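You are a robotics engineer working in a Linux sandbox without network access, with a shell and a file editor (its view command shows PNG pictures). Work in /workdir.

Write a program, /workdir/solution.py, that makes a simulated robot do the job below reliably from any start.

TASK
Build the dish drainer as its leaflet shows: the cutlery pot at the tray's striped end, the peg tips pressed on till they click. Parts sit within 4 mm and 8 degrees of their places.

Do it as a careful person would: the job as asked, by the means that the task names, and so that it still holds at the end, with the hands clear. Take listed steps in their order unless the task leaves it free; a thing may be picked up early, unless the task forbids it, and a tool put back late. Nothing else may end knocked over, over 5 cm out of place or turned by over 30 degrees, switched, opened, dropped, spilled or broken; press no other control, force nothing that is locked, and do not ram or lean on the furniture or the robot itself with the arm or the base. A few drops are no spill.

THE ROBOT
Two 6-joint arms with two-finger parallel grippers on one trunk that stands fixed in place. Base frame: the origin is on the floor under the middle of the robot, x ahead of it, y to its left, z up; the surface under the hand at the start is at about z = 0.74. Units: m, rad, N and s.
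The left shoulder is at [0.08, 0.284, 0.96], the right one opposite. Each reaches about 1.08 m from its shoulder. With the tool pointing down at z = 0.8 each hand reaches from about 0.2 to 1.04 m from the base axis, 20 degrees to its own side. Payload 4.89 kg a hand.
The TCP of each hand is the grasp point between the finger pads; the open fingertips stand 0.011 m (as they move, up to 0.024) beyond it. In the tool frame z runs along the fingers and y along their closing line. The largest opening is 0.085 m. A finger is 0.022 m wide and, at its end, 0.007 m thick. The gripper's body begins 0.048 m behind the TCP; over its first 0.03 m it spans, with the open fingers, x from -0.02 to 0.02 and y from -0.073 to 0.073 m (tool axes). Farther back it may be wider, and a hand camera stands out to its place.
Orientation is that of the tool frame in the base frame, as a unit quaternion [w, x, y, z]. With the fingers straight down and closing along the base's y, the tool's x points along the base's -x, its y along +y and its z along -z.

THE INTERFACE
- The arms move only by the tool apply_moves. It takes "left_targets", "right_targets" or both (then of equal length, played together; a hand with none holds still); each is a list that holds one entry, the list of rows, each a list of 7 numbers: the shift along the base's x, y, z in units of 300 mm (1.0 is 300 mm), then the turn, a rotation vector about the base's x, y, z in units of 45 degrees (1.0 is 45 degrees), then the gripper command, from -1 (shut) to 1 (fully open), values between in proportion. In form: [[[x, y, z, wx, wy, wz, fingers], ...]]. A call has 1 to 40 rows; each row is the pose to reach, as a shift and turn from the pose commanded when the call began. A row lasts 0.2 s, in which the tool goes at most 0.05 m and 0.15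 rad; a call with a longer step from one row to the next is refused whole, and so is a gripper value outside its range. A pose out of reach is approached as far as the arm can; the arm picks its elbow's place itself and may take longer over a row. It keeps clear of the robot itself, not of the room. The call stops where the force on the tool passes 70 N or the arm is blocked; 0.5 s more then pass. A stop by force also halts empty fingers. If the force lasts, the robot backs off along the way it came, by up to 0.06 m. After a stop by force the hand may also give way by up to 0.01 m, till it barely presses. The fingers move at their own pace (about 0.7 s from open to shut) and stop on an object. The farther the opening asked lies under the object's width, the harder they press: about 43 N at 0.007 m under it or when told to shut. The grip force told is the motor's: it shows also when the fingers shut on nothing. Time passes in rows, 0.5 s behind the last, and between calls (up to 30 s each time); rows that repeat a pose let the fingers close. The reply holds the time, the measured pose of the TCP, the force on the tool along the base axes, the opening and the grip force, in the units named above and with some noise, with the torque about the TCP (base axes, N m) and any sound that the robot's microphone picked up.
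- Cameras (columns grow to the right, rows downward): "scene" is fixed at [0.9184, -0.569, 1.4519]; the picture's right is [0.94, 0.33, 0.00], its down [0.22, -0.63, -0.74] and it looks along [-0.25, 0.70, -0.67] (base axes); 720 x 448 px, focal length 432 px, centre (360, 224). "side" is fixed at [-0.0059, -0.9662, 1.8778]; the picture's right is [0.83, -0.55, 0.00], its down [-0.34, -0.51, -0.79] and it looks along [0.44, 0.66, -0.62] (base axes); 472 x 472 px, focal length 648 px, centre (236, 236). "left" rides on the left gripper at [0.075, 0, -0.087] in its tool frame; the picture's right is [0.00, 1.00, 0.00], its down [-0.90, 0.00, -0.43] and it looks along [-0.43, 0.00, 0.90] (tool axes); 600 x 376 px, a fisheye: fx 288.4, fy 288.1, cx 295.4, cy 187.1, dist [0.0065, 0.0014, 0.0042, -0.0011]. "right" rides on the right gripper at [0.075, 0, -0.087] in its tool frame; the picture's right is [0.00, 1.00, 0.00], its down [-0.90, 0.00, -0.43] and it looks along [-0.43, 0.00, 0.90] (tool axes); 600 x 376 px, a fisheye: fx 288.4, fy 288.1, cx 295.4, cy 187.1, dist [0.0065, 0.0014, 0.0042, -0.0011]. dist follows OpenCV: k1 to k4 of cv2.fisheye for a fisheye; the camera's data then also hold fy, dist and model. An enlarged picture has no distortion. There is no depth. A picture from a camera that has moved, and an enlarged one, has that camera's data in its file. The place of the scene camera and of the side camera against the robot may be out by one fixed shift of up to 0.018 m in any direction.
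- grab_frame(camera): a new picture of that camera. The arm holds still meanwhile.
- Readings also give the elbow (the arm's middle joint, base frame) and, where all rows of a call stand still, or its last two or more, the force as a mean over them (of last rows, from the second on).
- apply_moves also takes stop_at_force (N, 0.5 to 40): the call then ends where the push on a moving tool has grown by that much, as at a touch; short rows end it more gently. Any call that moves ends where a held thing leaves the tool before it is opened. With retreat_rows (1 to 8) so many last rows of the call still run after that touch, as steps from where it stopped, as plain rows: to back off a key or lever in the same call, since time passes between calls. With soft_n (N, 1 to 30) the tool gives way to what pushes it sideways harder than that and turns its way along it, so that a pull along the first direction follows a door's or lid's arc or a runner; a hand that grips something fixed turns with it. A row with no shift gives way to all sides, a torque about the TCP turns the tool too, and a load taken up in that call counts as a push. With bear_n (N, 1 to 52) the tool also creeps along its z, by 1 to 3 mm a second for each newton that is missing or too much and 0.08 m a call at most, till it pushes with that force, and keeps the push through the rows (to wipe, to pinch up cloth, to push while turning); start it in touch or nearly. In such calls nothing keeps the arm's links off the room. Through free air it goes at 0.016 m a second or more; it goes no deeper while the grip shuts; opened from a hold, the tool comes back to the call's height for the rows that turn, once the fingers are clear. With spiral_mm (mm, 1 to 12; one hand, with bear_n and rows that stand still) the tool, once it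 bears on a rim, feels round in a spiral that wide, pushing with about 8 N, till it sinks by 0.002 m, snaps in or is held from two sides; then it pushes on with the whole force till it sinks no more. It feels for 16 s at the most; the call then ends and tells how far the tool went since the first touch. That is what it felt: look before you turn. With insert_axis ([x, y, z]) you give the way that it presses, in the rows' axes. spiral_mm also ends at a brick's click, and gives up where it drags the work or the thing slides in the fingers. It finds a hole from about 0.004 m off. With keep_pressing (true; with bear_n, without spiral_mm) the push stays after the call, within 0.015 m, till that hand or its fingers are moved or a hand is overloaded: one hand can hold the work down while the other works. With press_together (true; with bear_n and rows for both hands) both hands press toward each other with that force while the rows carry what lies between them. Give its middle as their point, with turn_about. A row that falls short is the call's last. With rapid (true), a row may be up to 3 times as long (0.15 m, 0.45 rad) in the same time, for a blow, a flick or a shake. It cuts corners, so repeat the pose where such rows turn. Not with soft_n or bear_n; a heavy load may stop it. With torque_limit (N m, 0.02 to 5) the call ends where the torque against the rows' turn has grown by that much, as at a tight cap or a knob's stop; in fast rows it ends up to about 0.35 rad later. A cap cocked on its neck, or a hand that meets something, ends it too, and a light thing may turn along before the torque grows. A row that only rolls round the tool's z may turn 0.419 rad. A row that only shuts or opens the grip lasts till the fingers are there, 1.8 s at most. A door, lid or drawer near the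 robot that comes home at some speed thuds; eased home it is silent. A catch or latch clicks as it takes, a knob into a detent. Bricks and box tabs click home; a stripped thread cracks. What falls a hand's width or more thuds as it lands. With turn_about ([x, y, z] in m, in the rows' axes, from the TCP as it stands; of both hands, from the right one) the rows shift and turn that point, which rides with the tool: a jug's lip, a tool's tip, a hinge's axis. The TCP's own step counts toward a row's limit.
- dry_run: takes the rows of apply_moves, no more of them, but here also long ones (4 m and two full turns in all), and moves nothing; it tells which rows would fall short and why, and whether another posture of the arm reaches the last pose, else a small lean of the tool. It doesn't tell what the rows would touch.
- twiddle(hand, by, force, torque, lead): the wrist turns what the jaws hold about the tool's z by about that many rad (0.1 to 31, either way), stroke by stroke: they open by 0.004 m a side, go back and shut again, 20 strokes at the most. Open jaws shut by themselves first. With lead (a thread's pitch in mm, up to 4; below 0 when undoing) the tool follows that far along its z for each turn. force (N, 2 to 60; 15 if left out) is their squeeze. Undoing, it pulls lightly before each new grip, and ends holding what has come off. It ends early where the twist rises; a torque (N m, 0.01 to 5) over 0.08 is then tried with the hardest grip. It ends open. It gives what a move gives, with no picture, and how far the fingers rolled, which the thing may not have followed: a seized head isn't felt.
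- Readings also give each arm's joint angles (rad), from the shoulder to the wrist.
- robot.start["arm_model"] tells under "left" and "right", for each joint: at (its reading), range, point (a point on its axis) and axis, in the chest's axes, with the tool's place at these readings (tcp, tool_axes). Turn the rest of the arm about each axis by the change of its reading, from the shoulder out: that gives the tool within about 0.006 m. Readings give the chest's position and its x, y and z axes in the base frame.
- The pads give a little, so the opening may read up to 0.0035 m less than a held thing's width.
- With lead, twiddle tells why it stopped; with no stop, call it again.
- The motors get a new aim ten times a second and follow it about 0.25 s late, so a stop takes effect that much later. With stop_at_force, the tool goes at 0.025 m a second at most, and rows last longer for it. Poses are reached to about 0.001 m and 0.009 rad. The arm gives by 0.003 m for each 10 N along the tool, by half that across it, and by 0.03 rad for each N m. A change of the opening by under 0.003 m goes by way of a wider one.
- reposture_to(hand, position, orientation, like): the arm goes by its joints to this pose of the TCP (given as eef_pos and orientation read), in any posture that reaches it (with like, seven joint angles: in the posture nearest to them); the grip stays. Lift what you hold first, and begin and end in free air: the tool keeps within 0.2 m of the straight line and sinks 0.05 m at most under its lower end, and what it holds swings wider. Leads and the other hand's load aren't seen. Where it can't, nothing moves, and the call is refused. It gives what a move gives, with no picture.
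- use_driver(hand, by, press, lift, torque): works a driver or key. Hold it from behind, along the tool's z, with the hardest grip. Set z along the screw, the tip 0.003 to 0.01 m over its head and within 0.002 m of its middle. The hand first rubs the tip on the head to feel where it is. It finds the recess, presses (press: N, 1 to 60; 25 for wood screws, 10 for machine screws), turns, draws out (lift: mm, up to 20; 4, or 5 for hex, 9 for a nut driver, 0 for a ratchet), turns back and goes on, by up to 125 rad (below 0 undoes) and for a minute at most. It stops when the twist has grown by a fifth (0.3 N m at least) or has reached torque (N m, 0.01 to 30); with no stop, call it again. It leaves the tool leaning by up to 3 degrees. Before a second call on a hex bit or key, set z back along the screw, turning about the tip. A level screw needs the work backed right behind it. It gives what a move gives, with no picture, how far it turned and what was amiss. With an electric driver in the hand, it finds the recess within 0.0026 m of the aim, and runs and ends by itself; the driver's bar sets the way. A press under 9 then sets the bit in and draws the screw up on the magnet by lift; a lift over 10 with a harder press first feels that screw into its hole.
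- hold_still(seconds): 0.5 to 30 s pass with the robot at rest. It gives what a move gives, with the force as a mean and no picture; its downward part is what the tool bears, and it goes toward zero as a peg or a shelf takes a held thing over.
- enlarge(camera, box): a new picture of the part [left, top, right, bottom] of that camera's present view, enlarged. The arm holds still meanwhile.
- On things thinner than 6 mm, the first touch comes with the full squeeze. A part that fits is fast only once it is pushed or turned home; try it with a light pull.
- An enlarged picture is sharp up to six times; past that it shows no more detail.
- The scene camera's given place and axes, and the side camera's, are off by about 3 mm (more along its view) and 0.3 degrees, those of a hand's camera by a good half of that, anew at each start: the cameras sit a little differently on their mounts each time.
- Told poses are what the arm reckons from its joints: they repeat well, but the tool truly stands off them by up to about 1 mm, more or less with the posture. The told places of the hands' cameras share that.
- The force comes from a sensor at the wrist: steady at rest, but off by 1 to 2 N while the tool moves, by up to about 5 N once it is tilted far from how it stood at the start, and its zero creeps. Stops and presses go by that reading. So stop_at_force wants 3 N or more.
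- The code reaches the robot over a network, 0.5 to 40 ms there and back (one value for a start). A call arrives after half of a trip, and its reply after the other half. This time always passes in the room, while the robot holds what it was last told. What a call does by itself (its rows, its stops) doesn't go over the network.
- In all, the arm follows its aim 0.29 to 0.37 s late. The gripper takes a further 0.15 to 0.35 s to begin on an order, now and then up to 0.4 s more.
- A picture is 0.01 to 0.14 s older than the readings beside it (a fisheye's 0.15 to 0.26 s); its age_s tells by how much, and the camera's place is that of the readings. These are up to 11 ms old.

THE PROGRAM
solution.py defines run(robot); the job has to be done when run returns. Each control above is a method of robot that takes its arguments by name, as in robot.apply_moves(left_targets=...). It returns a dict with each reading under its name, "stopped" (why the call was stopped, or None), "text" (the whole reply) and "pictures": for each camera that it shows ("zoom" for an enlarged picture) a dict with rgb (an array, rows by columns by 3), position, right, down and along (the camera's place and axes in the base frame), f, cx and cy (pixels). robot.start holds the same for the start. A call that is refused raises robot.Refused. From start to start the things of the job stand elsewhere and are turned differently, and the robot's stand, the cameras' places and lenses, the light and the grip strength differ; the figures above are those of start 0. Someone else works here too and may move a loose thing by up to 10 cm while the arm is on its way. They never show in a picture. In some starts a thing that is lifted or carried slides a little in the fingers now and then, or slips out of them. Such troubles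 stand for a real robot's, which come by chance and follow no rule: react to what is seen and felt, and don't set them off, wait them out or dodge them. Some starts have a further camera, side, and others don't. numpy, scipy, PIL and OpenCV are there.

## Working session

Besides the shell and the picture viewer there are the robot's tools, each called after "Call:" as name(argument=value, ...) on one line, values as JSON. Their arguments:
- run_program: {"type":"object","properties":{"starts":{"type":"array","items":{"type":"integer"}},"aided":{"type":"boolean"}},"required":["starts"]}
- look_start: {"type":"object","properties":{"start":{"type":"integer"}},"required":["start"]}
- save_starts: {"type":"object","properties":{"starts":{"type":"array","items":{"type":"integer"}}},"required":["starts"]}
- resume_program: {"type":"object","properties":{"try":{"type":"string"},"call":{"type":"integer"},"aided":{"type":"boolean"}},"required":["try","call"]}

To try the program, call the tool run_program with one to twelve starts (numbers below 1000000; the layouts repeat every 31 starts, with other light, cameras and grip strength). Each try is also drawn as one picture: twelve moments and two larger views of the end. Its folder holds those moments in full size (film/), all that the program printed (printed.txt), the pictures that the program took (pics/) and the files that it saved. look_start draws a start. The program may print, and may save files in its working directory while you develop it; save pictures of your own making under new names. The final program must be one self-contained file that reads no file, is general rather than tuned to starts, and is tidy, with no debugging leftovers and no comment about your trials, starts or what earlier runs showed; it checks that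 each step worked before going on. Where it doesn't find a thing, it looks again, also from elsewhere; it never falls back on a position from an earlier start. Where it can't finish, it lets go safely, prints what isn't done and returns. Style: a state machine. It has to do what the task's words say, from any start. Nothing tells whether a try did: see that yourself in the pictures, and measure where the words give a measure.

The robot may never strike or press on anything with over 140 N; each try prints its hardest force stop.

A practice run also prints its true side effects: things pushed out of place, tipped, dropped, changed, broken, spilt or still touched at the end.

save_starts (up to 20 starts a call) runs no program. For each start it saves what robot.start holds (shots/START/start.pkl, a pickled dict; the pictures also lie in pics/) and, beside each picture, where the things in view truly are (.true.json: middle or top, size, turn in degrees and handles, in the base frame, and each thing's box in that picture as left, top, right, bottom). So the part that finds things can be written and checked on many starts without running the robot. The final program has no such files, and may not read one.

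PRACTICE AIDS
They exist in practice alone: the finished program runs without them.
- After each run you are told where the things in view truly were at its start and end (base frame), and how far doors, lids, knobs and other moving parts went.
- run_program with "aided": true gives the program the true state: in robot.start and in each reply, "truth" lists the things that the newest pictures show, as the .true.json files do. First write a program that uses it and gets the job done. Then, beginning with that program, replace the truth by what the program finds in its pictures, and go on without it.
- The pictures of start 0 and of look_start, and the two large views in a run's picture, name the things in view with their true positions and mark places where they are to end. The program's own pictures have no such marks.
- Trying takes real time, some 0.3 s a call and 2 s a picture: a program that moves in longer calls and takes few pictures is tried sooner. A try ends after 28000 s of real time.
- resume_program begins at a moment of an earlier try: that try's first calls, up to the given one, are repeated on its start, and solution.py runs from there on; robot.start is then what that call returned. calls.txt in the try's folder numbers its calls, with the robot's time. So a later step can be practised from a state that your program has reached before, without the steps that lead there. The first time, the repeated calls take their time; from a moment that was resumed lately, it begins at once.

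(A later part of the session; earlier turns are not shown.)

View /workdir/view/a.png

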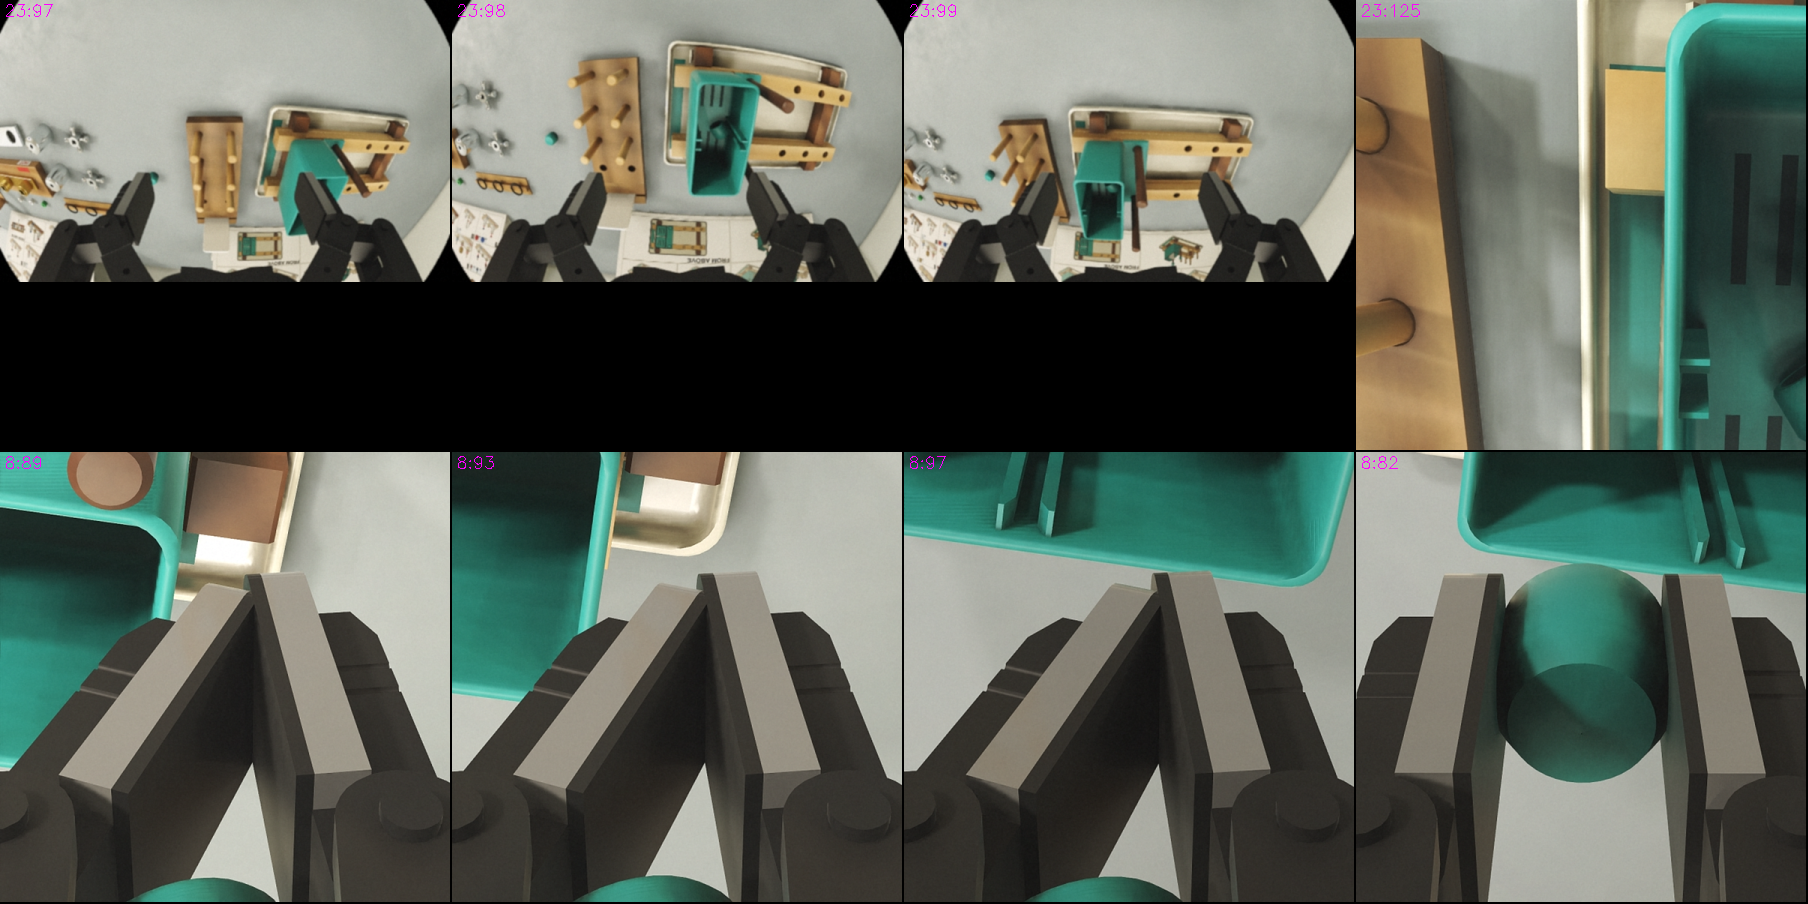

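```bash
cd /workdir; wc -l src/*.py; cat src/10_geometry.py src/20_shapes.py
```

```text
   106 src/10_geometry.py
   364 src/20_shapes.py
   233 src/30_vision.py
   185 src/40_arms.py
   321 src/50_room.py
   189 src/60_finding.py
   516 src/70_job.py
    92 src/90_debug.py
  2006 total
"""Build the dish drainer in the order of its leaflet.

The left hand lays the bearers and the rails; the right hand sets the long pegs, the pot, the
tips, the divider and the short pegs. Parts are found by fitting their outlines to the edges in
the hand cameras' pictures. The state machine is the class Job at the end of the file.
"""
import itertools
import re
from collections import namedtuple
from functools import cached_property, lru_cache

import cv2
import numpy as np
from numpy.linalg import inv, norm
from scipy.spatial.transform import Rotation

MM = 0.001
DEG = np.pi / 180
X, Y, Z = np.eye(3)
DICE = np.random.default_rng(0)


# ------------------------------------------------------------------------------------ geometry

def unit(v):
    return v / (norm(v, axis=-1, keepdims=True) + 1e-12)


def dot(a, b):
    return (a * b).sum(-1)


def ramp(v, zero, one):
    return np.clip((v - zero) / (one - zero), 0, 1)


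def span(half, step):
    """Evenly spaced values from -half to half, with 0 among them."""
    n = int(round(half / step))
    return np.arange(-n, n + 1) * step


def pose(place=(0, 0, 0), turn=(0, 0, 0)):
    """The 4 x 4 frame at a place, turned by a rotation vector; stacks give stacks."""
    place, turn = np.broadcast_arrays(np.asarray(place, float), np.asarray(turn, float))
    frame = np.zeros(place.shape[:-1] + (4, 4))
    frame[..., :3, :3] = Rotation.from_rotvec(turn.copy()).as_matrix()
    frame[..., :3, 3] = place
    frame[..., 3, 3] = 1
    return frame


def axes_pose(place, x, y, z):
    return np.vstack([np.column_stack([x, y, z, place]), [0, 0, 0, 1]])


def rotate(frame, vectors):
    return vectors @ np.swapaxes(frame[..., :3, :3], -1, -2)


def apply(frame, points):
    shift = frame[..., :3, 3]
    return rotate(frame, points) + (shift[:, None] if frame.ndim == 3 else shift)


def shifted(frame, shift):
    return pose(shift) @ frame


def turned(frame, turn, about):
    return pose(about, turn) @ pose(-about) @ frame


def turn_between(start, end):
    return Rotation.from_matrix(end[:3, :3] @ start[:3, :3].T).as_rotvec()


def angle(a, b):
    return np.arccos(np.clip(a @ b, -1, 1))


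def grid(middle, half_x, half_y, step):
    return middle + np.stack(np.meshgrid(span(half_x, step), span(half_y, step), 0), -1).reshape(-1, 3)


def box_points(box, step):
    """Points on the surface of a box, which is given by its low and its high corner."""
    counts = np.maximum(2, np.ceil((box[1] - box[0]) / step).astype(int) + 1)
    cells = np.indices(counts).reshape(3, -1).T
    cells = cells[((cells == 0) | (cells == counts - 1)).any(1)]
    return box[0] + cells / (counts - 1) * (box[1] - box[0])


def box_distance(points, boxes):
    """The signed distance of each point from the nearest of the boxes."""
    out = np.maximum(boxes[:, None, 0] - points, points - boxes[:, None, 1])
    return (norm(np.maximum(out, 0), axis=2) + np.minimum(out.max(2), 0)).min(0)


def behind_boxes(points, eye, boxes, grow):
    """Whether the boxes, grown on all sides, hide each point from the eye."""
    way = eye - points
    way = np.where(abs(way) < 1e-9, 1e-9, way)
    low, high = (boxes[:, None, 0] - grow - points) / way, (boxes[:, None, 1] + grow - points) / way
    enter, leave = np.minimum(low, high).max(2), np.maximum(low, high).min(2)
    return ((enter < leave) & (leave > 0) & (enter < 1)).any(0)
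# ------------------------------------------------------------------------------------- the kit

Grip = namedtuple("Grip", "centre axis width opening cost")
FINGER_ROOM = 13


class Shape:
    """The edges, the bulk and the grips of a kind of part. It is drawn in mm and kept in m.

    A row of edges holds a point, the edge's direction, the normals of its two faces, the signed
    radius of a rounded edge, and whether the edge shows also inside the part's outline.
    """

    def __init__(self, name, colour=None, round_=False):
        self.name, self.colour, self.round = name, colour, round_
        self.edges = np.zeros((0, 14))
        self.boxes = np.zeros((0, 2, 3))
        self.skin = np.zeros((0, 3))
        self.coloured = np.zeros((0, 3))
        self.grips = []
        self.flips = [np.eye(4)]
        self.rests = [np.eye(4)]
        self.brinks = []

    @cached_property
    def centre(self):
        return (self.skin.min(0) + self.skin.max(0)) / 2

    @cached_property
    def size(self):
        return np.ptp(self.skin, axis=0)

    @cached_property
    def slender(self):
        return self.size[2] > 3 * self.size[:2].min()

    @cached_property
    def safe_rests(self):
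        return self.rests[1:] if self.slender else self.rests

    @cached_property
    def corners(self):
        return np.vstack([box_points(box, 1.0) for box in self.boxes])

    @cached_property
    def symmetries(self):
        spins = pose(turn=np.outer(np.arange(24 if self.round else 1) * 15 * DEG, Z))
        return [flip @ spin for flip in self.flips for spin in spins]

    def add(self, points, along, face_a, face_b, radius=0, crease=True):
        rows = np.zeros((len(points), 14))
        rows[:, 0:3], rows[:, 3:6], rows[:, 6:9], rows[:, 9:12] = points * MM, along, face_a, face_b
        rows[:, 12], rows[:, 13] = radius * MM, crease
        self.edges = np.vstack([self.edges, rows])
        if radius > 0:
            self.add(points, along, face_a, face_b, -radius, crease)

    def line(self, start, end, face_a, face_b, step, **style):
        start, way = np.array(start, float), np.subtract(end, start)
        n = int(round(norm(way) / step))
        self.add(start + np.outer((np.arange(n) + 0.5) / max(n, 1), way), unit(way), face_a, face_b, **style)

    def ring(self, centre, half_x, half_y, corner, faces, step, **style):
        """A level rounded rectangle; its faces' normals rise from outward by these degrees."""
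        for quarter, signs in enumerate([(1, 1), (-1, 1), (-1, -1), (1, -1)]):
            def normals(out):
                return [np.cos(rise * DEG) * out + np.sin(rise * DEG) * Z for rise in faces]
            hub = np.array([(half_x - corner) * signs[0], (half_y - corner) * signs[1], 0])
            n = int(round(corner * np.pi / 2 / step))
            turns = (quarter + (np.arange(n) + 0.5) / max(n, 1)) * np.pi / 2
            out = np.column_stack([np.cos(turns), np.sin(turns), 0 * turns])
            self.add(centre + hub + corner * out, np.cross(Z, out), *normals(out), **style)
            out = [X, Y, -X, -Y][quarter]
            along, end = np.cross(Z, out), centre + hub + corner * out
            self.line(end - 2 * (hub @ along) * along, end, *normals(out), step, **style)

    def prism(self, profile, near, far, step):
        """An anticlockwise outline in x and z, drawn out along y from near to far."""
        corners = np.array([(x, 0, z) for x, z in profile], float)
        sides = np.cross(Y, unit(np.roll(corners, -1, 0) - corners))
        for i, corner in enumerate(corners):
            for y, cap in ((near, -Y), (far, Y)):
                self.line(corners[i - 1] + y * Y, corner + y * Y, sides[i - 1], cap, step)
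            self.line(corner + near * Y, corner + far * Y, sides[i - 1], sides[i], step / 2,
                      crease=sides[i - 1] @ sides[i] < 0.8 and sides[i - 1, 2] * sides[i, 2] < 0.5)

    def box(self, xs, ys, zs):
        box = np.sort(np.array([xs, ys, zs], float).T, axis=0) * MM
        self.boxes = np.concatenate([self.boxes, box[None]])
        self.skin = np.vstack([self.skin, box_points(box, 11 * MM)])

    def paint(self, xs, ys, zs):
        self.coloured = np.vstack([self.coloured, np.array(list(itertools.product(xs, ys, zs))) * MM])

    def grip(self, centre, axis, width, cost=0.0):
        """Fingers may shut here along the axis; on a round part, along any line across it."""
        self.grips.append(Grip(np.array(centre) * MM, axis, width * MM, min(width + FINGER_ROOM, 85) * MM, cost))

    def flip(self, axis):
        return turned(np.eye(4), np.pi * axis, self.centre)

    def same_when_flipped(self, axis):
        self.flips.append(self.flip(axis))

    def may_lie(self, *quarter_turns):
        self.rests += [self.set_down(pose(turn=turn * np.pi / 2)) for turn in quarter_turns]

    def rolls_over(self, axis, *degrees):
        """Set on an edge at these angles from upright, the part falls onto its next face."""
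        self.brinks += [pose(turn=side * roll * DEG * axis) for roll in degrees for side in (-1, 1)]

    def fallen(self, frame):
        """The frame in which the part comes to lie when it is let go on its lowest edge."""
        up = max((rotate(frame @ like, rest[2, :3]) for rest in self.rests for like in self.symmetries), key=Z.dot)
        corners = apply(frame, self.corners)
        return turned(frame, unit(np.cross(up, Z)) * angle(up, Z), corners[corners[:, 2].argmin()])

    def set_down(self, frame):
        """The frame, shifted so that the part's middle is over the origin and its foot at z = 0."""
        middle = apply(frame, self.centre)
        return shifted(frame, [-middle[0], -middle[1], -apply(frame, self.skin)[:, 2].min()])


TRAY_FLOOR, RAIL_SEAT, RAIL_HEIGHT, HOLE_DEPTH = 4, 16, 26, 16
BEARER_AT, RAIL_AT, LONG_HOLE, SHORT_HOLES = 105, 50, 45, (-30, -75, -120)
POT_HOLE, POT_FLOOR, TIP_DEPTH = -47, 6, 11


def tray_shape():
    s = Shape("tray", "teal")
    s.ring((134, 0, TRAY_FLOOR + 0.3), 8, 70, 0, (90, 90), 4)
    s.edges = s.edges[s.edges[:, 0] < 141 * MM]
    s.ring((0, 0, 12.5), 148.5, 93.5, 10.5, (90, 0), 6, radius=1.5)
    s.ring((0, 0, 6), 144, 89, 6, (0, -90), 6, radius=6)
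    s.box((-144, 144), (-89, 89), (0, TRAY_FLOOR))
    for side in (-1, 1):
        s.box((147 * side, 150 * side), (-85, 85), (5, 13))
        s.box((-140, 140), (92 * side, 95 * side), (5, 13))
        s.grip((148.5 * side, 0, 15), X, 4)
        s.grip((0, 93.5 * side, 15), Y, 4)
    s.paint([134], [0, -28, 28, -14, 14, -62, 62], [TRAY_FLOOR])
    return s


def bearer_shape():
    s = Shape("bearer", "dark")
    notch = [(14.9, 28), (13.4, 26.5), (13.4, 18), (-13.4, 18), (-13.4, 26.5), (-14.9, 28)]
    notches = [(at + x, z) for at in (RAIL_AT, -RAIL_AT) for x, z in notch]
    s.prism([(-89, 0), (89, 0), (89, 26.5), (87.5, 28), *notches, (-87.5, 28), (-89, 26.5)], -11, 11, 5)
    s.box((-89, 89), (-11, 11), (0, 18))
    for xs in ((-89, -63.4), (-36.6, 36.6), (63.4, 89)):
        s.box(xs, (-11, 11), (0, 27.5))
    s.paint([0, -82, 82, -50, 50, -25, 25], [0, -5, 5], [13])
    for x in (0, -20, 20):
        s.grip((x, 0, 19), Y, 22, abs(x) / 25)
    for z, cost in ((27.5, 1.5), (30.5, 1.7), (32, 2)):
        s.grip((0, 0, z), X, 73.2, cost)
    s.grip((0, 0, 1), Y, 22, 3)
    for side in (-1, 1):
        s.grip((0, 10 * side, 14), Z, 28, 3)
    s.same_when_flipped(Z)
    s.may_lie(X, 2 * X)
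    s.rolls_over(X, 135)
    return s


def rail_shape():
    s = Shape("rail", "light")
    notch = [(-12.9, 0), (-11.4, 1.5), (-11.4, 6), (11.4, 6), (11.4, 1.5), (12.9, 0)]
    notches = [(at + x, z) for at in (-BEARER_AT, BEARER_AT) for x, z in notch]
    s.prism([(-140, 0), *notches, (140, 0), (140, RAIL_HEIGHT), (-140, RAIL_HEIGHT)], -13, 13, 6)
    for x in (LONG_HOLE, *SHORT_HOLES):
        s.ring((x, 0, RAIL_HEIGHT), 6.2, 6.2, 6.2, (90, 90), 1.6)
    s.box((-140, 140), (-13, 13), (6, RAIL_HEIGHT))
    for xs in ((-140, -117), (-93, 93), (117, 140)):
        s.box(xs, (-13, 13), (0, 8))
    s.paint([0, -134, 134, -98, 98, -52, 70], [0, -6, 6], [18])
    for x in (0, -15, 15):
        s.grip((x, 0, 15), Y, 26, abs(x) / 10)
    s.grip((0, 0, 0), Y, 26, 3)
    for side in (-1, 1):
        s.grip((0, 13 * side, 13), Z, 26, 3)
    s.may_lie(X, -X, 2 * X)
    s.rolls_over(X, 36, 126)
    return s


def peg_shape(name, colour, length):
    s = Shape(name, colour, round_=True)
    for z, r, faces in ((0, 4.5, (-90, -45)), (1.5, 6, (-45, 0)), (length - 1.5, 6, (0, 45)), (length, 4.5, (45, 90))):
        s.ring((0, 0, z), r, r, r, faces, 1.2, crease=r < 6)
    s.line((0, 0, 2), (0, 0, length - 2), 0 * Z, 0 * Z, 2.5, radius=6)
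    s.box((-6, 6), (-6, 6), (0, length))
    s.paint([0], [0], length * np.array([0.5, 0.07, 0.93, 0.2, 0.8, 0.35, 0.65]))
    for z, cost in ((12, 0), (length - 12, 0), (25, 1), (length - 25, 1), (length / 2, 3)):
        s.grip((0, 0, z), None, 12, cost)
    s.same_when_flipped(X)
    s.may_lie(Y)
    return s


def pot_shape():
    s = Shape("pot", "teal")
    s.prism([(-62, 0), (-29, 0), (-29, POT_FLOOR), (-62, POT_FLOOR)], -62, 62, 7)
    s.edges = s.edges[s.edges[:, 0] < -30 * MM]
    s.ring((0, 0, 85), 29, 62, 8, (90, 0), 4, crease=False)
    s.ring((0, 0, 85), 26, 59, 5, (90, 180), 4, crease=False)
    s.line((29, -54, 0), (29, 54, 0), X, -Z, 5)
    for side in (-1, 1):
        s.ring((POT_HOLE, RAIL_AT * side, POT_FLOOR), 7, 7, 7, (90, 90), 1.6)
        for x in (-12, 0, 12):
            s.ring((x, 32 * side, POT_FLOOR + 0.3), 2, 15, 0, (90, 90), 4)
        for end in (-1, 1):
            s.line((21 * end, 54 * side, 8), (21 * end, 54 * side, 80), end * X, side * Y, 5, radius=8)
        s.box((26 * side, 29 * side), (-57, 57), (0, 84))
        s.box((-24, 24), (59 * side, 62 * side), (0, 84))
        for end in (-1, 1):
            s.box((19 * side, 26 * side), (2.6 * end, 5 * end), (POT_FLOOR, 78))
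    s.box((-62, 26), (-62, 62), (0, POT_FLOOR))
    s.paint([0, -20, 20], [0, -52, 52], [45, 78])
    s.paint([-48], [-28, 0, 28], [3])
    s.grip((0, 0, 71), X, 58)
    for side in (-1, 1):
        s.grip((0, 46 * side, 42), X, 58, 4)
        s.grip((0, 60.5 * side, 74), Y, 3, 5)
        s.grip((27.5 * side, 22 * side, 74), X, 3, 5)
    s.grip((-48, 0, 3), Z, POT_FLOOR, 4)
    s.may_lie(X, -X, Y, -Y * 1.24, 2 * X)
    s.rolls_over(X, 40)
    s.rolls_over(Y, 38)
    return s


def tip_shape():
    s = Shape("tip", "teal", round_=True)
    s.ring((0, 0, 18.6), 8, 8, 8, (90, 22), 1.2)
    s.ring((0, 0, 14), 10, 10, 10, (22, 0), 1.2, crease=False)
    s.ring((0, 0, 1), 10, 10, 10, (0, -90), 1.2)
    s.ring((0, 0, 0), 6.3, 6.3, 6.3, (-90, -90), 1.2)
    s.line((0, 0, 1), (0, 0, 13), 0 * Z, 0 * Z, 1.5, radius=10)
    s.box((-10, 10), (-10, 10), (0, 19))
    s.paint([0, -3, 3], [0, -3, 3], [10])
    s.grip((0, 0, 10), None, 20)
    s.grip((0, 0, 9.5), Z, 19, 6)
    s.may_lie(Y, 2 * X)
    return s


def divider_shape(step=3):
    s = Shape("divider", "white")
    half = [(22, 0), (25, 4), (25, 92), (24.2, 95), (22, 97.2), (19, 98)]
    s.prism(half + [(-x, z) for x, z in half[::-1]], -2, 2, step)
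    s.box((-25, 25), (-2, 2), (5, 93))
    s.box((-20, 20), (-2, 2), (0, 98))
    s.paint([0, -18, 18], [0], [49, 8, 90])
    for side in (-1, 1):
        s.grip((0, 0, 49 + 39 * side), Y, 4)
        s.grip((0, 0, 49 + 39 * side), X, 50, 3)
        s.grip((0, 0, 49 + 15 * side), X, 50, 3)
        for z in (10, 49, 88):
            s.grip((19 * side, 0, z), Y, 4, 3)
    s.same_when_flipped(Z)
    s.may_lie(X)
    return s


def divider_corner(x, z):
    """A corner of the divider in fine detail: the upper ones are round, the lower ones are cut."""
    s = divider_shape(0.6)
    s.edges = s.edges[(abs(s.edges[:, [0, 2]] / MM - (x, z)) < 10).all(1)]
    s.edges[:, 13] = False
    return s


TRAY, BEARER, RAIL, POT = tray_shape(), bearer_shape(), rail_shape(), pot_shape()
TIP, DIVIDER = tip_shape(), divider_shape()
DIVIDER_CORNERS = [divider_corner(x, z) for x in (-25, 25) for z in (0, 98)]
SHORT_PEG, LONG_PEG = peg_shape("short peg", "light", 80), peg_shape("long peg", "dark", 125)
SOCKETS = [(LONG_PEG if x == 50 else SHORT_PEG, pose((x * MM, y * MM, 4 * MM)))
           for x in (-100, -50, 0, 50) for y in (-24, 24)] + [(DIVIDER, pose((105 * MM, 0, 4 * MM), np.pi / 2 * Z))]


def block_shape():
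    """The block in which the pegs and the divider come."""
    s = Shape("peg block", "wood")
    s.prism([(-120, 0), (125, 0), (125, 22), (-120, 22)], -42, 42, 8)
    for xs in ((-120, 102.5), (107.5, 125)):
        s.box(xs, (-42, 42), (0, 22))
    s.paint([0, -112, 80, -60], [0, -29, 29], [18])
    return s


def leaflet_shape():
    """The leaflet's board, which leans back from its lower edge."""
    s = Shape("leaflet")
    s.prism([(0, 0), (4, 0), (163, 254), (159, 254)], -210, 210, 10)
    for step in range(20):
        s.box((8 * step, 8 * step + 8), (-210, 210), (12.7 * step, 12.7 * step + 10))
    return s


BLOCK, LEAFLET = block_shape(), leaflet_shape()


def fingertip(opening):
    """How far the fingertips stand beyond the TCP."""
    return np.sqrt(0.0571 ** 2 - (opening / 2 - 0.0056) ** 2) - 0.0336


def pads_shape(opening):
    s = Shape("finger pads")
    gap, tip = opening / 2 / MM, fingertip(opening) / MM
    half = [(11, tip - 37.4), (11, tip - 3.9), (9.67, tip - 1.33), (7.1, tip)]
    for side in (-1, 1):
        s.prism(half + [(-x, z) for x, z in half[::-1]], *sorted((side * gap, side * (gap + 6.6))), 1.5)
        s.line((11, side * (gap + 1.57), tip - 37), (11, side * (gap + 1.57), tip - 4), X, X, 1.5)
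        s.box((-11, 11), (side * gap, side * (gap + 6.6)), (tip - 37.4, tip - 2))
    return s


FINGER_BOXES = 10


@lru_cache(None)
def hand_shape(opening):
    """The gripper in the tool frame: the fingers with their links, then the wrist and the camera."""
    s = Shape("hand")
    gap, tip = opening / 2 / MM, fingertip(opening) / MM
    for side in (-1, 1):
        s.box((-11, 11), (side * gap, side * (gap + 7)), (tip - 38, tip - 2))
        s.box((-9, 9), (side * gap, side * (gap + 7)), (tip - 6, tip))
        s.box((-8, 8), (side * gap, side * (gap + 13.5)), (tip - 40, tip - 6))
        s.box((-16, 16), (side * gap, side * (gap + 26)), (tip - 58, tip - 40))
        s.box((-19, 19), (0, side * (62 + gap / 4)), (-100, -48))
    s.box((-35, 35), (-35, 35), (-200, -100))
    s.box((38, 95), (-15, 15), (-127, -84))
    s.box((-58, -34), (-17, 17), (-124, -84))
    return s


class Body:
    """A thing in the room, where it was last seen, and the body on which it rides, if any."""

    def __init__(self, shape, frame, base=None):
        self.shape, self.frame, self.base = shape, frame, base
        self.tried_picks = []

    @property
    def centre(self):
        return apply(self.frame, self.shape.centre)

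    @property
    def skin(self):
        return apply(self.frame, self.shape.skin)

    def moved(self, motion):
        return Body(self.shape, motion @ self.frame)

    def distance(self, points):
        return box_distance(apply(inv(self.frame), points), self.shape.boxes)

    def hides(self, points, eye, grow):
        back = inv(self.frame)
        return behind_boxes(apply(back, points), apply(back, eye), self.shape.boxes, grow)
```

```bash
cd /workdir; cat src/70_job.py
```

```text
# ------------------------------------------------------------------------------------- the job

PARKING = np.array([0.42, 0.28, 1.36])
ELSEWHERE = np.array([(0, 0, 0), (-0.5, -1, 0), (0.5, 1, 0), (-1, 0.5, 0), (1, -0.5, 0)])
LOOKOUTS = np.array([(-0.06, -0.08, 0.22), (0.06, 0, 0.22), (-0.06, 0.08, 0.22)])
PATIENCE = 20


class Seat:
    """Where a part belongs, and from how high above that it is guided.

    A mate names the seat of a support, a point of that support, and the part's point that meets it.
    The releases are the heights from which the part slides home by itself.
    """

    def __init__(self, shape, entry, *mates, after=(), releases=(0,)):
        self.shape, self.entry, self.part = shape, entry * MM, None
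        self.supports = [seat for seat, _, _ in mates]
        self.theirs, self.own = (np.array([mate[i] for mate in mates]) * MM for i in (1, 2))
        self.before = self.supports + list(after)
        self.releases = np.array(releases) * MM
        self.tries = self.misses = 0

    @property
    def points(self):
        return np.array([apply(seat.part.frame if seat.part else seat.frame, point)
                         for seat, point in zip(self.supports, self.theirs)])

    @property
    def frame(self):
        points = self.points
        theirs, own = points[-1] - points[0], self.own[-1] - self.own[0]
        turn = np.arctan2(theirs[1], theirs[0]) - np.arctan2(own[1], own[0])
        return pose(points.mean(0), turn * Z) @ pose(-self.own.mean(0))

    @property
    def goals(self):
        return shifted(self.frame, np.outer(self.releases, Z))

    def holds(self, part):
        """Whether a part sits here, well within what the job allows."""
        frame, axes = self.frame, [2] if self.shape.round else [0, 2]
        off = part.centre - apply(frame, self.shape.centre)
        turn = min(max(angle(frame[:3, i], (part.frame @ flip)[:3, i]) for i in axes) for flip in self.shape.flips)
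        return norm(off[:2]) < 2.5 * MM and abs(off[2]) < 3 * MM and turn < 5 * DEG


def leaflet_steps(tray):
    """The seats of all parts, in the leaflet's order."""
    base, sides = Seat(TRAY, 0), (-1, 1)
    base.part = tray
    bearers = [Seat(BEARER, 10, *((base, (BEARER_AT * end, 75 * side, TRAY_FLOOR), (75 * side, 0, 0))
                                  for side in sides)) for end in sides]
    rails = [Seat(RAIL, 16, *((bearer, (RAIL_AT * side, 0, 28), (BEARER_AT * end, 0, 16))
                              for end, bearer in zip(sides, bearers))) for side in sides]
    long_pegs, short_pegs = ([Seat(peg, HOLE_DEPTH, (rail, (x, 0, RAIL_HEIGHT), (0, 0, HOLE_DEPTH)))
                              for x in holes for rail in rails]
                             for peg, holes in ((LONG_PEG, [LONG_HOLE]), (SHORT_PEG, SHORT_HOLES)))
    proud = 125 - HOLE_DEPTH
    pot = Seat(POT, proud, *((peg, (0, 0, 125), (POT_HOLE, RAIL_AT * side, proud))
                             for side, peg in zip(sides, long_pegs)))
    tips = [Seat(TIP, TIP_DEPTH, (peg, (0, 0, 125), (0, 0, TIP_DEPTH)), after=[pot]) for peg in long_pegs]
    divider = Seat(DIVIDER, 85 - POT_FLOOR, *((pot, (25 * side, 0, 85), (25 * side, 0, 85 - POT_FLOOR))
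                                              for side in sides), releases=(0, 12, 24))
    return [*bearers, *rails, *long_pegs, pot, *tips, divider, *short_pegs]


class Job:
    """The state machine: each state is a method that returns the next state, or None at the end.

    get_ready > survey > choose > approach > grasp > carry > insert > check > choose ... > inspect
    > withdraw > report is the plain way. A state whose check fails raises a Setback, which leads
    to recover, or to withdraw once a seat has had too many tries.
    """

    def __init__(self, robot):
        self.robot, self.room = robot, Room()
        self.left, self.right = Hand(robot, "left", 1), Hand(robot, "right", -1)
        self.tray, block = Body(TRAY, np.eye(4)), Body(BLOCK, np.eye(4))
        self.room.lost = [self.tray, block, *(Body(shape, socket, block) for shape, socket in SOCKETS),
                          *(Body(shape, np.eye(4)) for shape in (POT, RAIL, RAIL, BEARER, BEARER, TIP, TIP))]
        self.seats = leaflet_steps(self.tray)
        self.hand, self.seat = self.left, self.seats[0]
        self.part = self.plan = self.errand = self.origin = self.release = None
        self.sighted = []
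        self.setbacks = self.searches = 0

    def run(self):
        state = self.get_ready
        while state:
            try:
                state = state()
            except (Setback, self.robot.Refused) as trouble:
                print("Setback in %s: %s." % (state.__name__, trouble))
                self.setbacks += 1
                self.seat.tries += 1
                state = (self.recover if self.seat.tries < PATIENCE else
                         self.withdraw if self.seat.tries < PATIENCE + 4 else self.report)

    # ---- moving and looking

    @property
    def elsewhere(self):
        """A level direction that changes with each setback, so that no look is just repeated."""
        return ELSEWHERE[self.setbacks % len(ELSEWHERE)]

    @property
    def empty_seats(self):
        return [seat for seat in self.seats if not seat.part or seat.part in self.room.lost]

    @property
    def ready_seats(self):
        empty = self.empty_seats
        return [seat for seat in empty if seat.tries < PATIENCE and not any(other in empty for other in seat.before)]

    @property
    def top_seats(self):
        """The filled seats on whose parts nothing is built yet."""
        filled = [seat for seat in self.seats if seat.part]
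        return [seat for seat in filled if not any(seat in other.supports for other in filled)]

    @property
    def spare_parts(self):
        """The parts that could fill the present seat: first one that is in it, or was last handled."""
        parts = [part for part in self.room.all(self.seat.shape) if part.base is not self.tray]
        return sorted(parts, key=lambda part: (not self.seat.holds(part), part is not self.part,
                                               norm(part.centre[:2] - (0.3, 0))))

    @property
    def missing(self):
        return next(body for body in self.room.lost if not body.base)

    def hands_for(self, shape):
        return (self.left, self.right) if shape in (TRAY, BEARER, RAIL) else (self.right, self.left)

    def use(self, hand):
        """Make this the working hand, with the other one parked."""
        if self.hand is not hand:
            self.park()
        self.hand = hand

    def park(self):
        self.travel(downward(PARKING * (1, self.hand.side, 1)))

    def travel(self, goal):
        self.hand.follow(*self.room.route(self.hand, goal))

    def look_over_table(self):
        """Views of the whole table, each half of it by its own hand."""
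        views = []
        for hand in (self.right, self.left):
            self.use(hand)
            hand.opening = WIDE_OPEN
            for x, pitch in ((0.35, 0), (0.58, 0), (0.8, 15 * DEG)):
                place = (x, 0.26, self.room.level + 0.34) + 0.1 * self.elsewhere
                self.travel(downward(place * (1, hand.side, 1), pitch))
                views.append(hand.view())
        return views

    def look_round(self, point, closely=None):
        """Views of a place from three sides: whole ones, or enlarged round some points."""
        if not self.hand.load:
            self.use(self.left if point[1] > 0.3 else self.right if point[1] < -0.1 else self.hand)
        hand, views = self.hand, []
        for offset in LOOKOUTS + 0.03 * self.elsewhere:
            self.travel(self.room.lookout(hand, point, offset))
            if hand.opening < WIDE_OPEN and not hand.load:
                hand.open_to(WIDE_OPEN)
            views.append(hand.view(closely))
        return views

    def lose(self, body):
        """Give a body up for lost, and break off the present step."""
        self.room.lose(body)
        raise Setback("the %s is not where it should be" % body.shape.name)

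    def locate(self, bodies, points):
        """Look at bodies, closely round the points, and bring their frames up to date."""
        room, views = self.room, [self.hand.view(), self.hand.view(points)]
        base = bodies[0].base or bodies[0]
        steady = [base] + [rider for rider in room.group(base)[1:] if not rider.shape.round and rider is not self.part]
        for group in [steady] + [[body] for body in bodies if body is not base]:
            found = track(room, views, group, room.leeway(group[0]), group[0].frame if group[0].base else None)
            if found:
                room.move(group[0], found.motion)
            elif group[0] in (base, self.part) or gone(room, views, group[0]):
                self.lose(group[0])
        if base.shape is DIVIDER:
            tell_ends(room, views[1:], base)
        if not self.hand.load:
            self.review(views[:1], [body for body in room.bodies if body is not base and not body.base])

    def refresh(self, views):
        """Follow the tray and the peg block, as far as they show, in case they have been nudged."""
        room = self.room
        for body in room.all(TRAY) + room.all(BLOCK):
            found = track(room, views, [body] + [rider for rider in room.group(body) if rider.shape is RAIL], ON_TABLE)
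            if found and found.share > 0.8 and found.seen > 200:
                room.move(body, found.motion)

    def review(self, views, bodies):
        """Make sure that none of these things has gone from its place."""
        for body in bodies:
            if body.shape is not LEAFLET and gone(self.room, views, body):
                self.lose(body)

    def locate_load(self):
        """See how the part sits in the fingers, where it may have slid or swung. Tell whether it shows."""
        room, hand, part = self.room, self.hand, self.part
        pads, views = hand.tool @ pose(0.015 * Z), [hand.view(part.skin)]
        found = track(room, views, [part], IN_HAND, pads)
        if not found:
            turns = [*np.outer(span(90 * DEG, 5 * DEG), Y), *np.outer(span(30 * DEG, 6 * DEG), X)]
            starts = [pads @ pose(slide * Z, turn) @ inv(pads) for slide in (-7 * MM, 0, 7 * MM, 14 * MM) for turn in turns]
            views.append(hand.view())
            found = best_fit(views, [part], starts, SWUNG, room.bodies, axes=pads, reaches=FAR_TO_NEAR)
            if not beyond_doubt(views, [part], found.motion, room.bodies):
                return False
        room.move(part, found.motion)
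        hand.carries(part)
        return True

    def take_hold(self):
        hand, plan = self.hand, self.plan
        self.part.tried_picks.append(plan.pick)
        hand.follow(plan.pick @ pose(-0.03 * Z))
        if not hand.feel_to(plan.pick, 8) and hand.height_over(plan.pick) > 3 * MM:
            raise Setback("the fingers met something at the %s" % self.part.shape.name)
        hand.open_to(0)
        allowed = 4 * MM + 0.5 * plan.grip.width * (self.errand == self.set_aside)
        if hand.width < 0.8 * MM or abs(hand.width - plan.grip.width) > allowed:
            raise Setback("the fingers did not get the %s" % self.part.shape.name)

    def put_down(self, goal):
        """Set the load down gently on the table, in this frame if its hold allows, and let go of it."""
        room, hand, part = self.room, self.hand, self.part
        self.travel(shifted(goal, 0.03 * Z) @ inv(hand.hold))
        if self.locate_load() and not room.can_place(hand, goal, 0.03):
            goal = room.unloading(hand)
        self.travel(shifted(goal, 0.02 * Z) @ inv(hand.hold))
        hand.feel_to(shifted(goal, -0.012 * Z) @ inv(hand.hold), 4, step=2 * MM)
        hand.let_go(5 if abs(hand.tool[2, 1]) > 0.6 else FINGER_ROOM)
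        part.frame = part.shape.fallen(goal)
        room.lower_to_table(part)

    def errands(self):
        """What could be done next, the best first: each a plan, if there is one, and its state."""
        room, seat = self.room, self.seat
        hands, lift = self.hands_for(seat.shape), seat.entry + 0.03
        if seat.shape in (BEARER, LONG_PEG) and seat.tries < 5:
            places = [(self.hands_for(empty.shape)[0], empty.frame[:3, 3]) for empty in self.empty_seats]
            shift = room.tray_shift(room.group(self.tray), places)
            if shift is not None:
                yield room.plan(self.hands_for(TRAY), self.tray, [shifted(self.tray.frame, shift)]), self.draw_tray
        for _, parts in itertools.groupby(self.spare_parts, lambda part: room.leeway(part) is TUMBLED):
            parts = list(parts)
            for part in parts:
                yield room.plan(hands, part, seat.goals, lift=lift, limit=12 if part.shape.slender else 9), self.carry
            for part in parts:
                if seat.tries % 3:
                    yield room.drag(hands[0], part), self.drag_out
                yield room.relay(hands, part, seat), self.set_aside
                yield room.plan(hands, part, seat.goals, lift=lift), self.carry
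                yield room.turn_over(hands, part), self.set_aside

    # ---- states

    def get_ready(self):
        """Raise both hands, and learn how their cameras sit on them."""
        for self.hand in (self.left, self.right):
            for offset in ELSEWHERE:
                self.travel(downward((PARKING + 0.08 * offset) * (1, self.hand.side, 1)))
                if self.hand.calibrate():
                    break
        return self.survey

    def survey(self):
        """Find the table's bounds and all things of the kit."""
        room, views = self.room, self.look_over_table()
        if room.front is None and not find_surroundings(room, views):
            raise Setback("the table's edges do not show")
        for body in [body for body in room.lost if not body.base]:
            frames = standing_frames(room, views, body.shape, room.places())
            for frame in sightings(room, views, body, frames, ON_TABLE)[:1]:
                room.regain(body, frame)
        if room.lost:
            raise Setback("the %s does not show" % self.missing.shape.name)
        room.level = np.median([body.frame[2, 3] for body in room.bodies if not body.base])
        return self.choose

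    def choose(self):
        """Decide how to fill the leaflet's next seat. Only a part that stays out of reach is put off."""
        if not self.ready_seats:
            return self.withdraw if self.empty_seats else self.inspect
        seat = self.seat = self.ready_seats[0]
        seat.tries += 1
        for plan, errand in self.errands():
            if plan:
                self.plan, self.part, self.errand, self.origin = plan, plan.part, errand, None
                return self.approach
        seat.tries += 1
        if seat.tries > PATIENCE / 3:
            self.seats.sort(key=lambda other: other is seat)
        self.room.lose(self.spare_parts[0])
        raise Setback("no hand can get at the %s" % seat.shape.name)

    def approach(self):
        """Bring the open hand over the part, and see exactly where that lies."""
        plan, part, before = self.plan, self.part, self.part.frame
        self.use(plan.hand)
        self.hand.opening = plan.grip.opening
        self.travel(plan.pick @ pose(-STANDOFF * Z))
        self.locate([part], part.skin)
        self.plan = plan._replace(pick=part.frame @ inv(before) @ plan.pick)
        if norm((self.plan.pick - plan.pick)[:3, 3]) > 8 * MM or norm(turn_between(before, part.frame)) > 6 * DEG:
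            return self.choose
        if self.errand in (self.draw_tray, self.drag_out):
            return self.errand
        return self.check if self.seat.holds(part) else self.grasp

    def draw_tray(self):
        """Slide the tray by its rim to where both hands reach all of it."""
        hand, tray = self.hand, self.tray
        self.take_hold()
        start = hand.tool
        hand.feel_to(shifted(start, (self.plan.goal - tray.frame)[:3, 3] * (1, 1, 0)), 15, step=0.02)
        self.room.move(tray, pose((hand.tool - start)[:3, 3] * (1, 1, 0)))
        hand.let_go()
        self.locate([tray], tray.skin)
        return self.choose

    def drag_out(self):
        """Slide a flat part into the open, with a light press of the shut fingers."""
        hand, plan, part = self.hand, self.plan, self.part
        part.tried_picks.append(plan.pick)
        hand.follow(plan.pick @ pose(-0.02 * Z))
        hand.feel_to(plan.pick @ pose(0.01 * Z), 4, step=1.5 * MM)
        start, shift = hand.tool, (plan.goal - part.frame)[:3, 3] * (1, 1, 0)
        hand.play(in_steps([start, start, start, shifted(start, shift)], 8 * MM), bear_n=5, insert_axis=[0, 0, -1])
        self.room.move(part, pose((hand.tool - start)[:3, 3]))
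        hand.follow(hand.tool @ pose(-STANDOFF * Z), step=0.02)
        hand.open_to(0.04)
        self.locate([part], part.skin)
        return self.choose

    def grasp(self):
        """Grip the part and lift it."""
        hand, part = self.hand, self.part
        self.take_hold()
        self.origin, part.frame = part.frame, hand.tool @ self.plan.hold
        part.base, hand.clicked = None, False
        hand.carries(part)
        hand.follow(shifted(hand.tool, 0.03 * Z), step=8 * MM)
        return self.errand

    def set_aside(self):
        """Lay the part down where it can be gripped better."""
        self.put_down(self.plan.goal)
        self.locate([self.part], self.part.skin)
        return self.choose

    def carry(self):
        """Take the part over its seat, and look closely at both."""
        room, hand, seat = self.room, self.hand, self.seat
        marks = np.vstack([seat.points + way * 8 * MM for way in (X, Y, -X, -Y)])
        above = shifted(seat.frame, (seat.entry + 0.02) * Z + 0.03 * self.elsewhere)
        self.travel(room.viewpoint(hand, above @ inv(hand.hold), marks))
        if not self.locate_load():
            raise Setback("the %s does not show in the hand" % seat.shape.name)
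        self.locate(list(dict.fromkeys(support.part for support in seat.supports)),
                    np.vstack([seat.points + way * 0.04 for way in (X, Y, -X, -Y, -Z)]))
        for self.release in seat.releases:
            if room.can_place(hand, shifted(seat.frame, self.release * Z), seat.entry - self.release + 0.02):
                return self.insert
        return self.unload

    def insert(self):
        """Lower the part into its seat by feel, and press it home."""
        hand, seat = self.hand, self.seat
        aim = 1.1 * MM * ELSEWHERE[max(0, seat.misses - 1) % len(ELSEWHERE)]
        mouth, home = (shifted(seat.frame, aim + height * Z) @ inv(hand.hold) for height in (seat.entry, self.release))
        hand.follow(shifted(mouth, 0.02 * Z), step=0.02)
        if hand.feel_to(shifted(mouth, 4 * MM * Z), 7) and not hand.feel_to(shifted(mouth, -6 * MM * Z), 7, 1.5 * MM):
            hand.press_down(10)
        if hand.height_over(mouth) < -4 * MM:
            hand.feel_to(shifted(home, -1 * MM * Z), 10, step=2 * MM if seat.entry < 0.03 else 4.5 * MM)
            if not self.release:
                hand.press_down(12 if seat.shape is TIP else 9)
        high = hand.height_over(home)
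        if not (-5 * MM < high < min(seat.entry / 2, 7 * MM) or hand.clicked):
            seat.misses += 1
            hand.follow(shifted(mouth, 0.02 * Z), step=8 * MM)
            raise Setback("the %s stopped %+.0f mm from its seat" % (seat.shape.name, high / MM))
        hand.let_go()
        return self.check

    def check(self):
        """See that the part sits where it belongs."""
        seat, part = self.seat, self.part
        part.frame, part.base = seat.frame, self.tray
        self.locate([part], part.skin)
        if seat.shape is TIP and not self.hand.clicked:
            return self.press_tip
        if not seat.holds(part):
            raise Setback("the %s sits askew" % part.shape.name)
        seat.part, self.setbacks = part, 0
        return self.choose

    def press_tip(self):
        """Press harder on a tip that has not clicked, with the ends of the shut fingers."""
        hand = self.hand
        touch = downward(apply(self.part.frame, TIP.size[2] * Z) + fingertip(0) * Z)
        hand.open_to(0)
        self.travel(shifted(touch, 0.01 * Z))
        hand.feel_to(shifted(touch, -6 * MM * Z), 5, step=1.5 * MM)
        hand.press_down(35)
        hand.follow(shifted(touch, 0.035 * Z), step=0.02)
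        hand.open_to(self.plan.grip.opening)
        if not hand.clicked:
            print("A tip was pressed on hard, but no click was heard.")
        hand.clicked = True
        return self.check

    def inspect(self):
        """Look over the whole drainer once more."""
        self.review(self.look_round(self.tray.centre), [seat.part for seat in self.top_seats])
        return self.withdraw

    def recover(self):
        """After a setback, see what the hand still holds, and get it clear if it is empty."""
        hand = self.hand
        if not self.plan:
            return self.get_ready if self.room.front is None else self.survey
        if hand.dropped:
            self.room.lose(hand.load)
            self.room.lower_to_table(hand.load)
        if self.part.base is self.tray and not any(seat.part is self.part for seat in self.seats):
            self.part.base = None
        if hand.dropped or not hand.load:
            hand.let_go()
        return self.resume

    def resume(self):
        """Decide where to take up the job again."""
        if not self.hand.load:
            return self.search if self.room.lost else self.choose
        if self.searches or self.setbacks % 7 == 0 or not (self.room.lost or self.seat in self.ready_seats):
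            return self.unload
        return self.search if self.room.lost else self.errand

    def unload(self):
        """Put down a part that cannot go to its seat for now, or not as it is held."""
        self.put_down(self.room.unloading(self.hand))
        self.locate([self.part], self.part.skin)
        return self.resume

    def search(self):
        """Look for a missing thing: round where it was and all over the table, by turns."""
        room, body = self.room, self.missing
        self.searches += 1
        if self.searches % 2:
            views, places = self.look_round(body.centre), room.places(body.centre)
            self.refresh(views)
        else:
            views, places = self.look_over_table(), room.places()
        guesses = [body.frame] + ([self.seat.frame, self.origin] if body is self.part and self.origin is not None else [])
        guesses = [frame for frame in guesses if not gone(room, views, Body(body.shape, frame))]
        if len(body.shape.rests) > 1:
            frames = lying_frames(room, views, body.shape, places) + propped_frames(room, views, body.shape, places)
            seen = sightings(room, views, body, frames, TUMBLED)
        else:
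            seen = sightings(room, views, body, standing_frames(room, views, body.shape, places), ON_TABLE)
        self.sighted = seen[:1] + guesses + seen[1:12]
        return self.confirm

    def confirm(self):
        """Look closely at the likeliest sighting of the missing thing."""
        room, body = self.room, self.missing
        if not self.sighted:
            raise Setback("the %s does not show" % body.shape.name)
        first = Body(body.shape, self.sighted[0])
        alike = [norm(apply(frame, body.shape.centre) - first.centre) < 0.03 for frame in self.sighted]
        starts = [frame @ inv(body.frame) for frame, same in zip(self.sighted, alike) if same]
        self.sighted = [frame for frame, same in zip(self.sighted, alike) if not same]
        views, group = self.look_round(first.centre, first.skin), room.group(body)
        found = best_fit(views, group, starts, room.leeway(first), room.bodies, reaches=FAR_TO_NEAR)
        if not beyond_doubt(views, group, found.motion, room.bodies):
            return self.confirm
        room.regain(body, found.motion @ body.frame)
        if body.shape is DIVIDER:
            tell_ends(room, views, body)
        self.searches = 0
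        for seat in self.seats:
            if seat.part is body:
                stays = seat.holds(body) or seat not in self.top_seats
                seat.part, body.base = (body, self.tray) if stays else (None, None)
        return self.resume

    def withdraw(self):
        """Put down what is held, and take the hands clear."""
        hand = self.hand
        if hand.load and not hand.dropped:
            self.put_down(self.room.unloading(hand))
        if not hand.opening:
            hand.let_go()
        self.park()
        return self.report

    def report(self):
        """Say what is not done, if anything."""
        undone = [seat.shape.name for seat in self.empty_seats]
        print("Not done, still to be fitted: %s." % ", ".join(undone) if undone else "The drainer is built.")


def run(robot):
    Job(robot).run()
```

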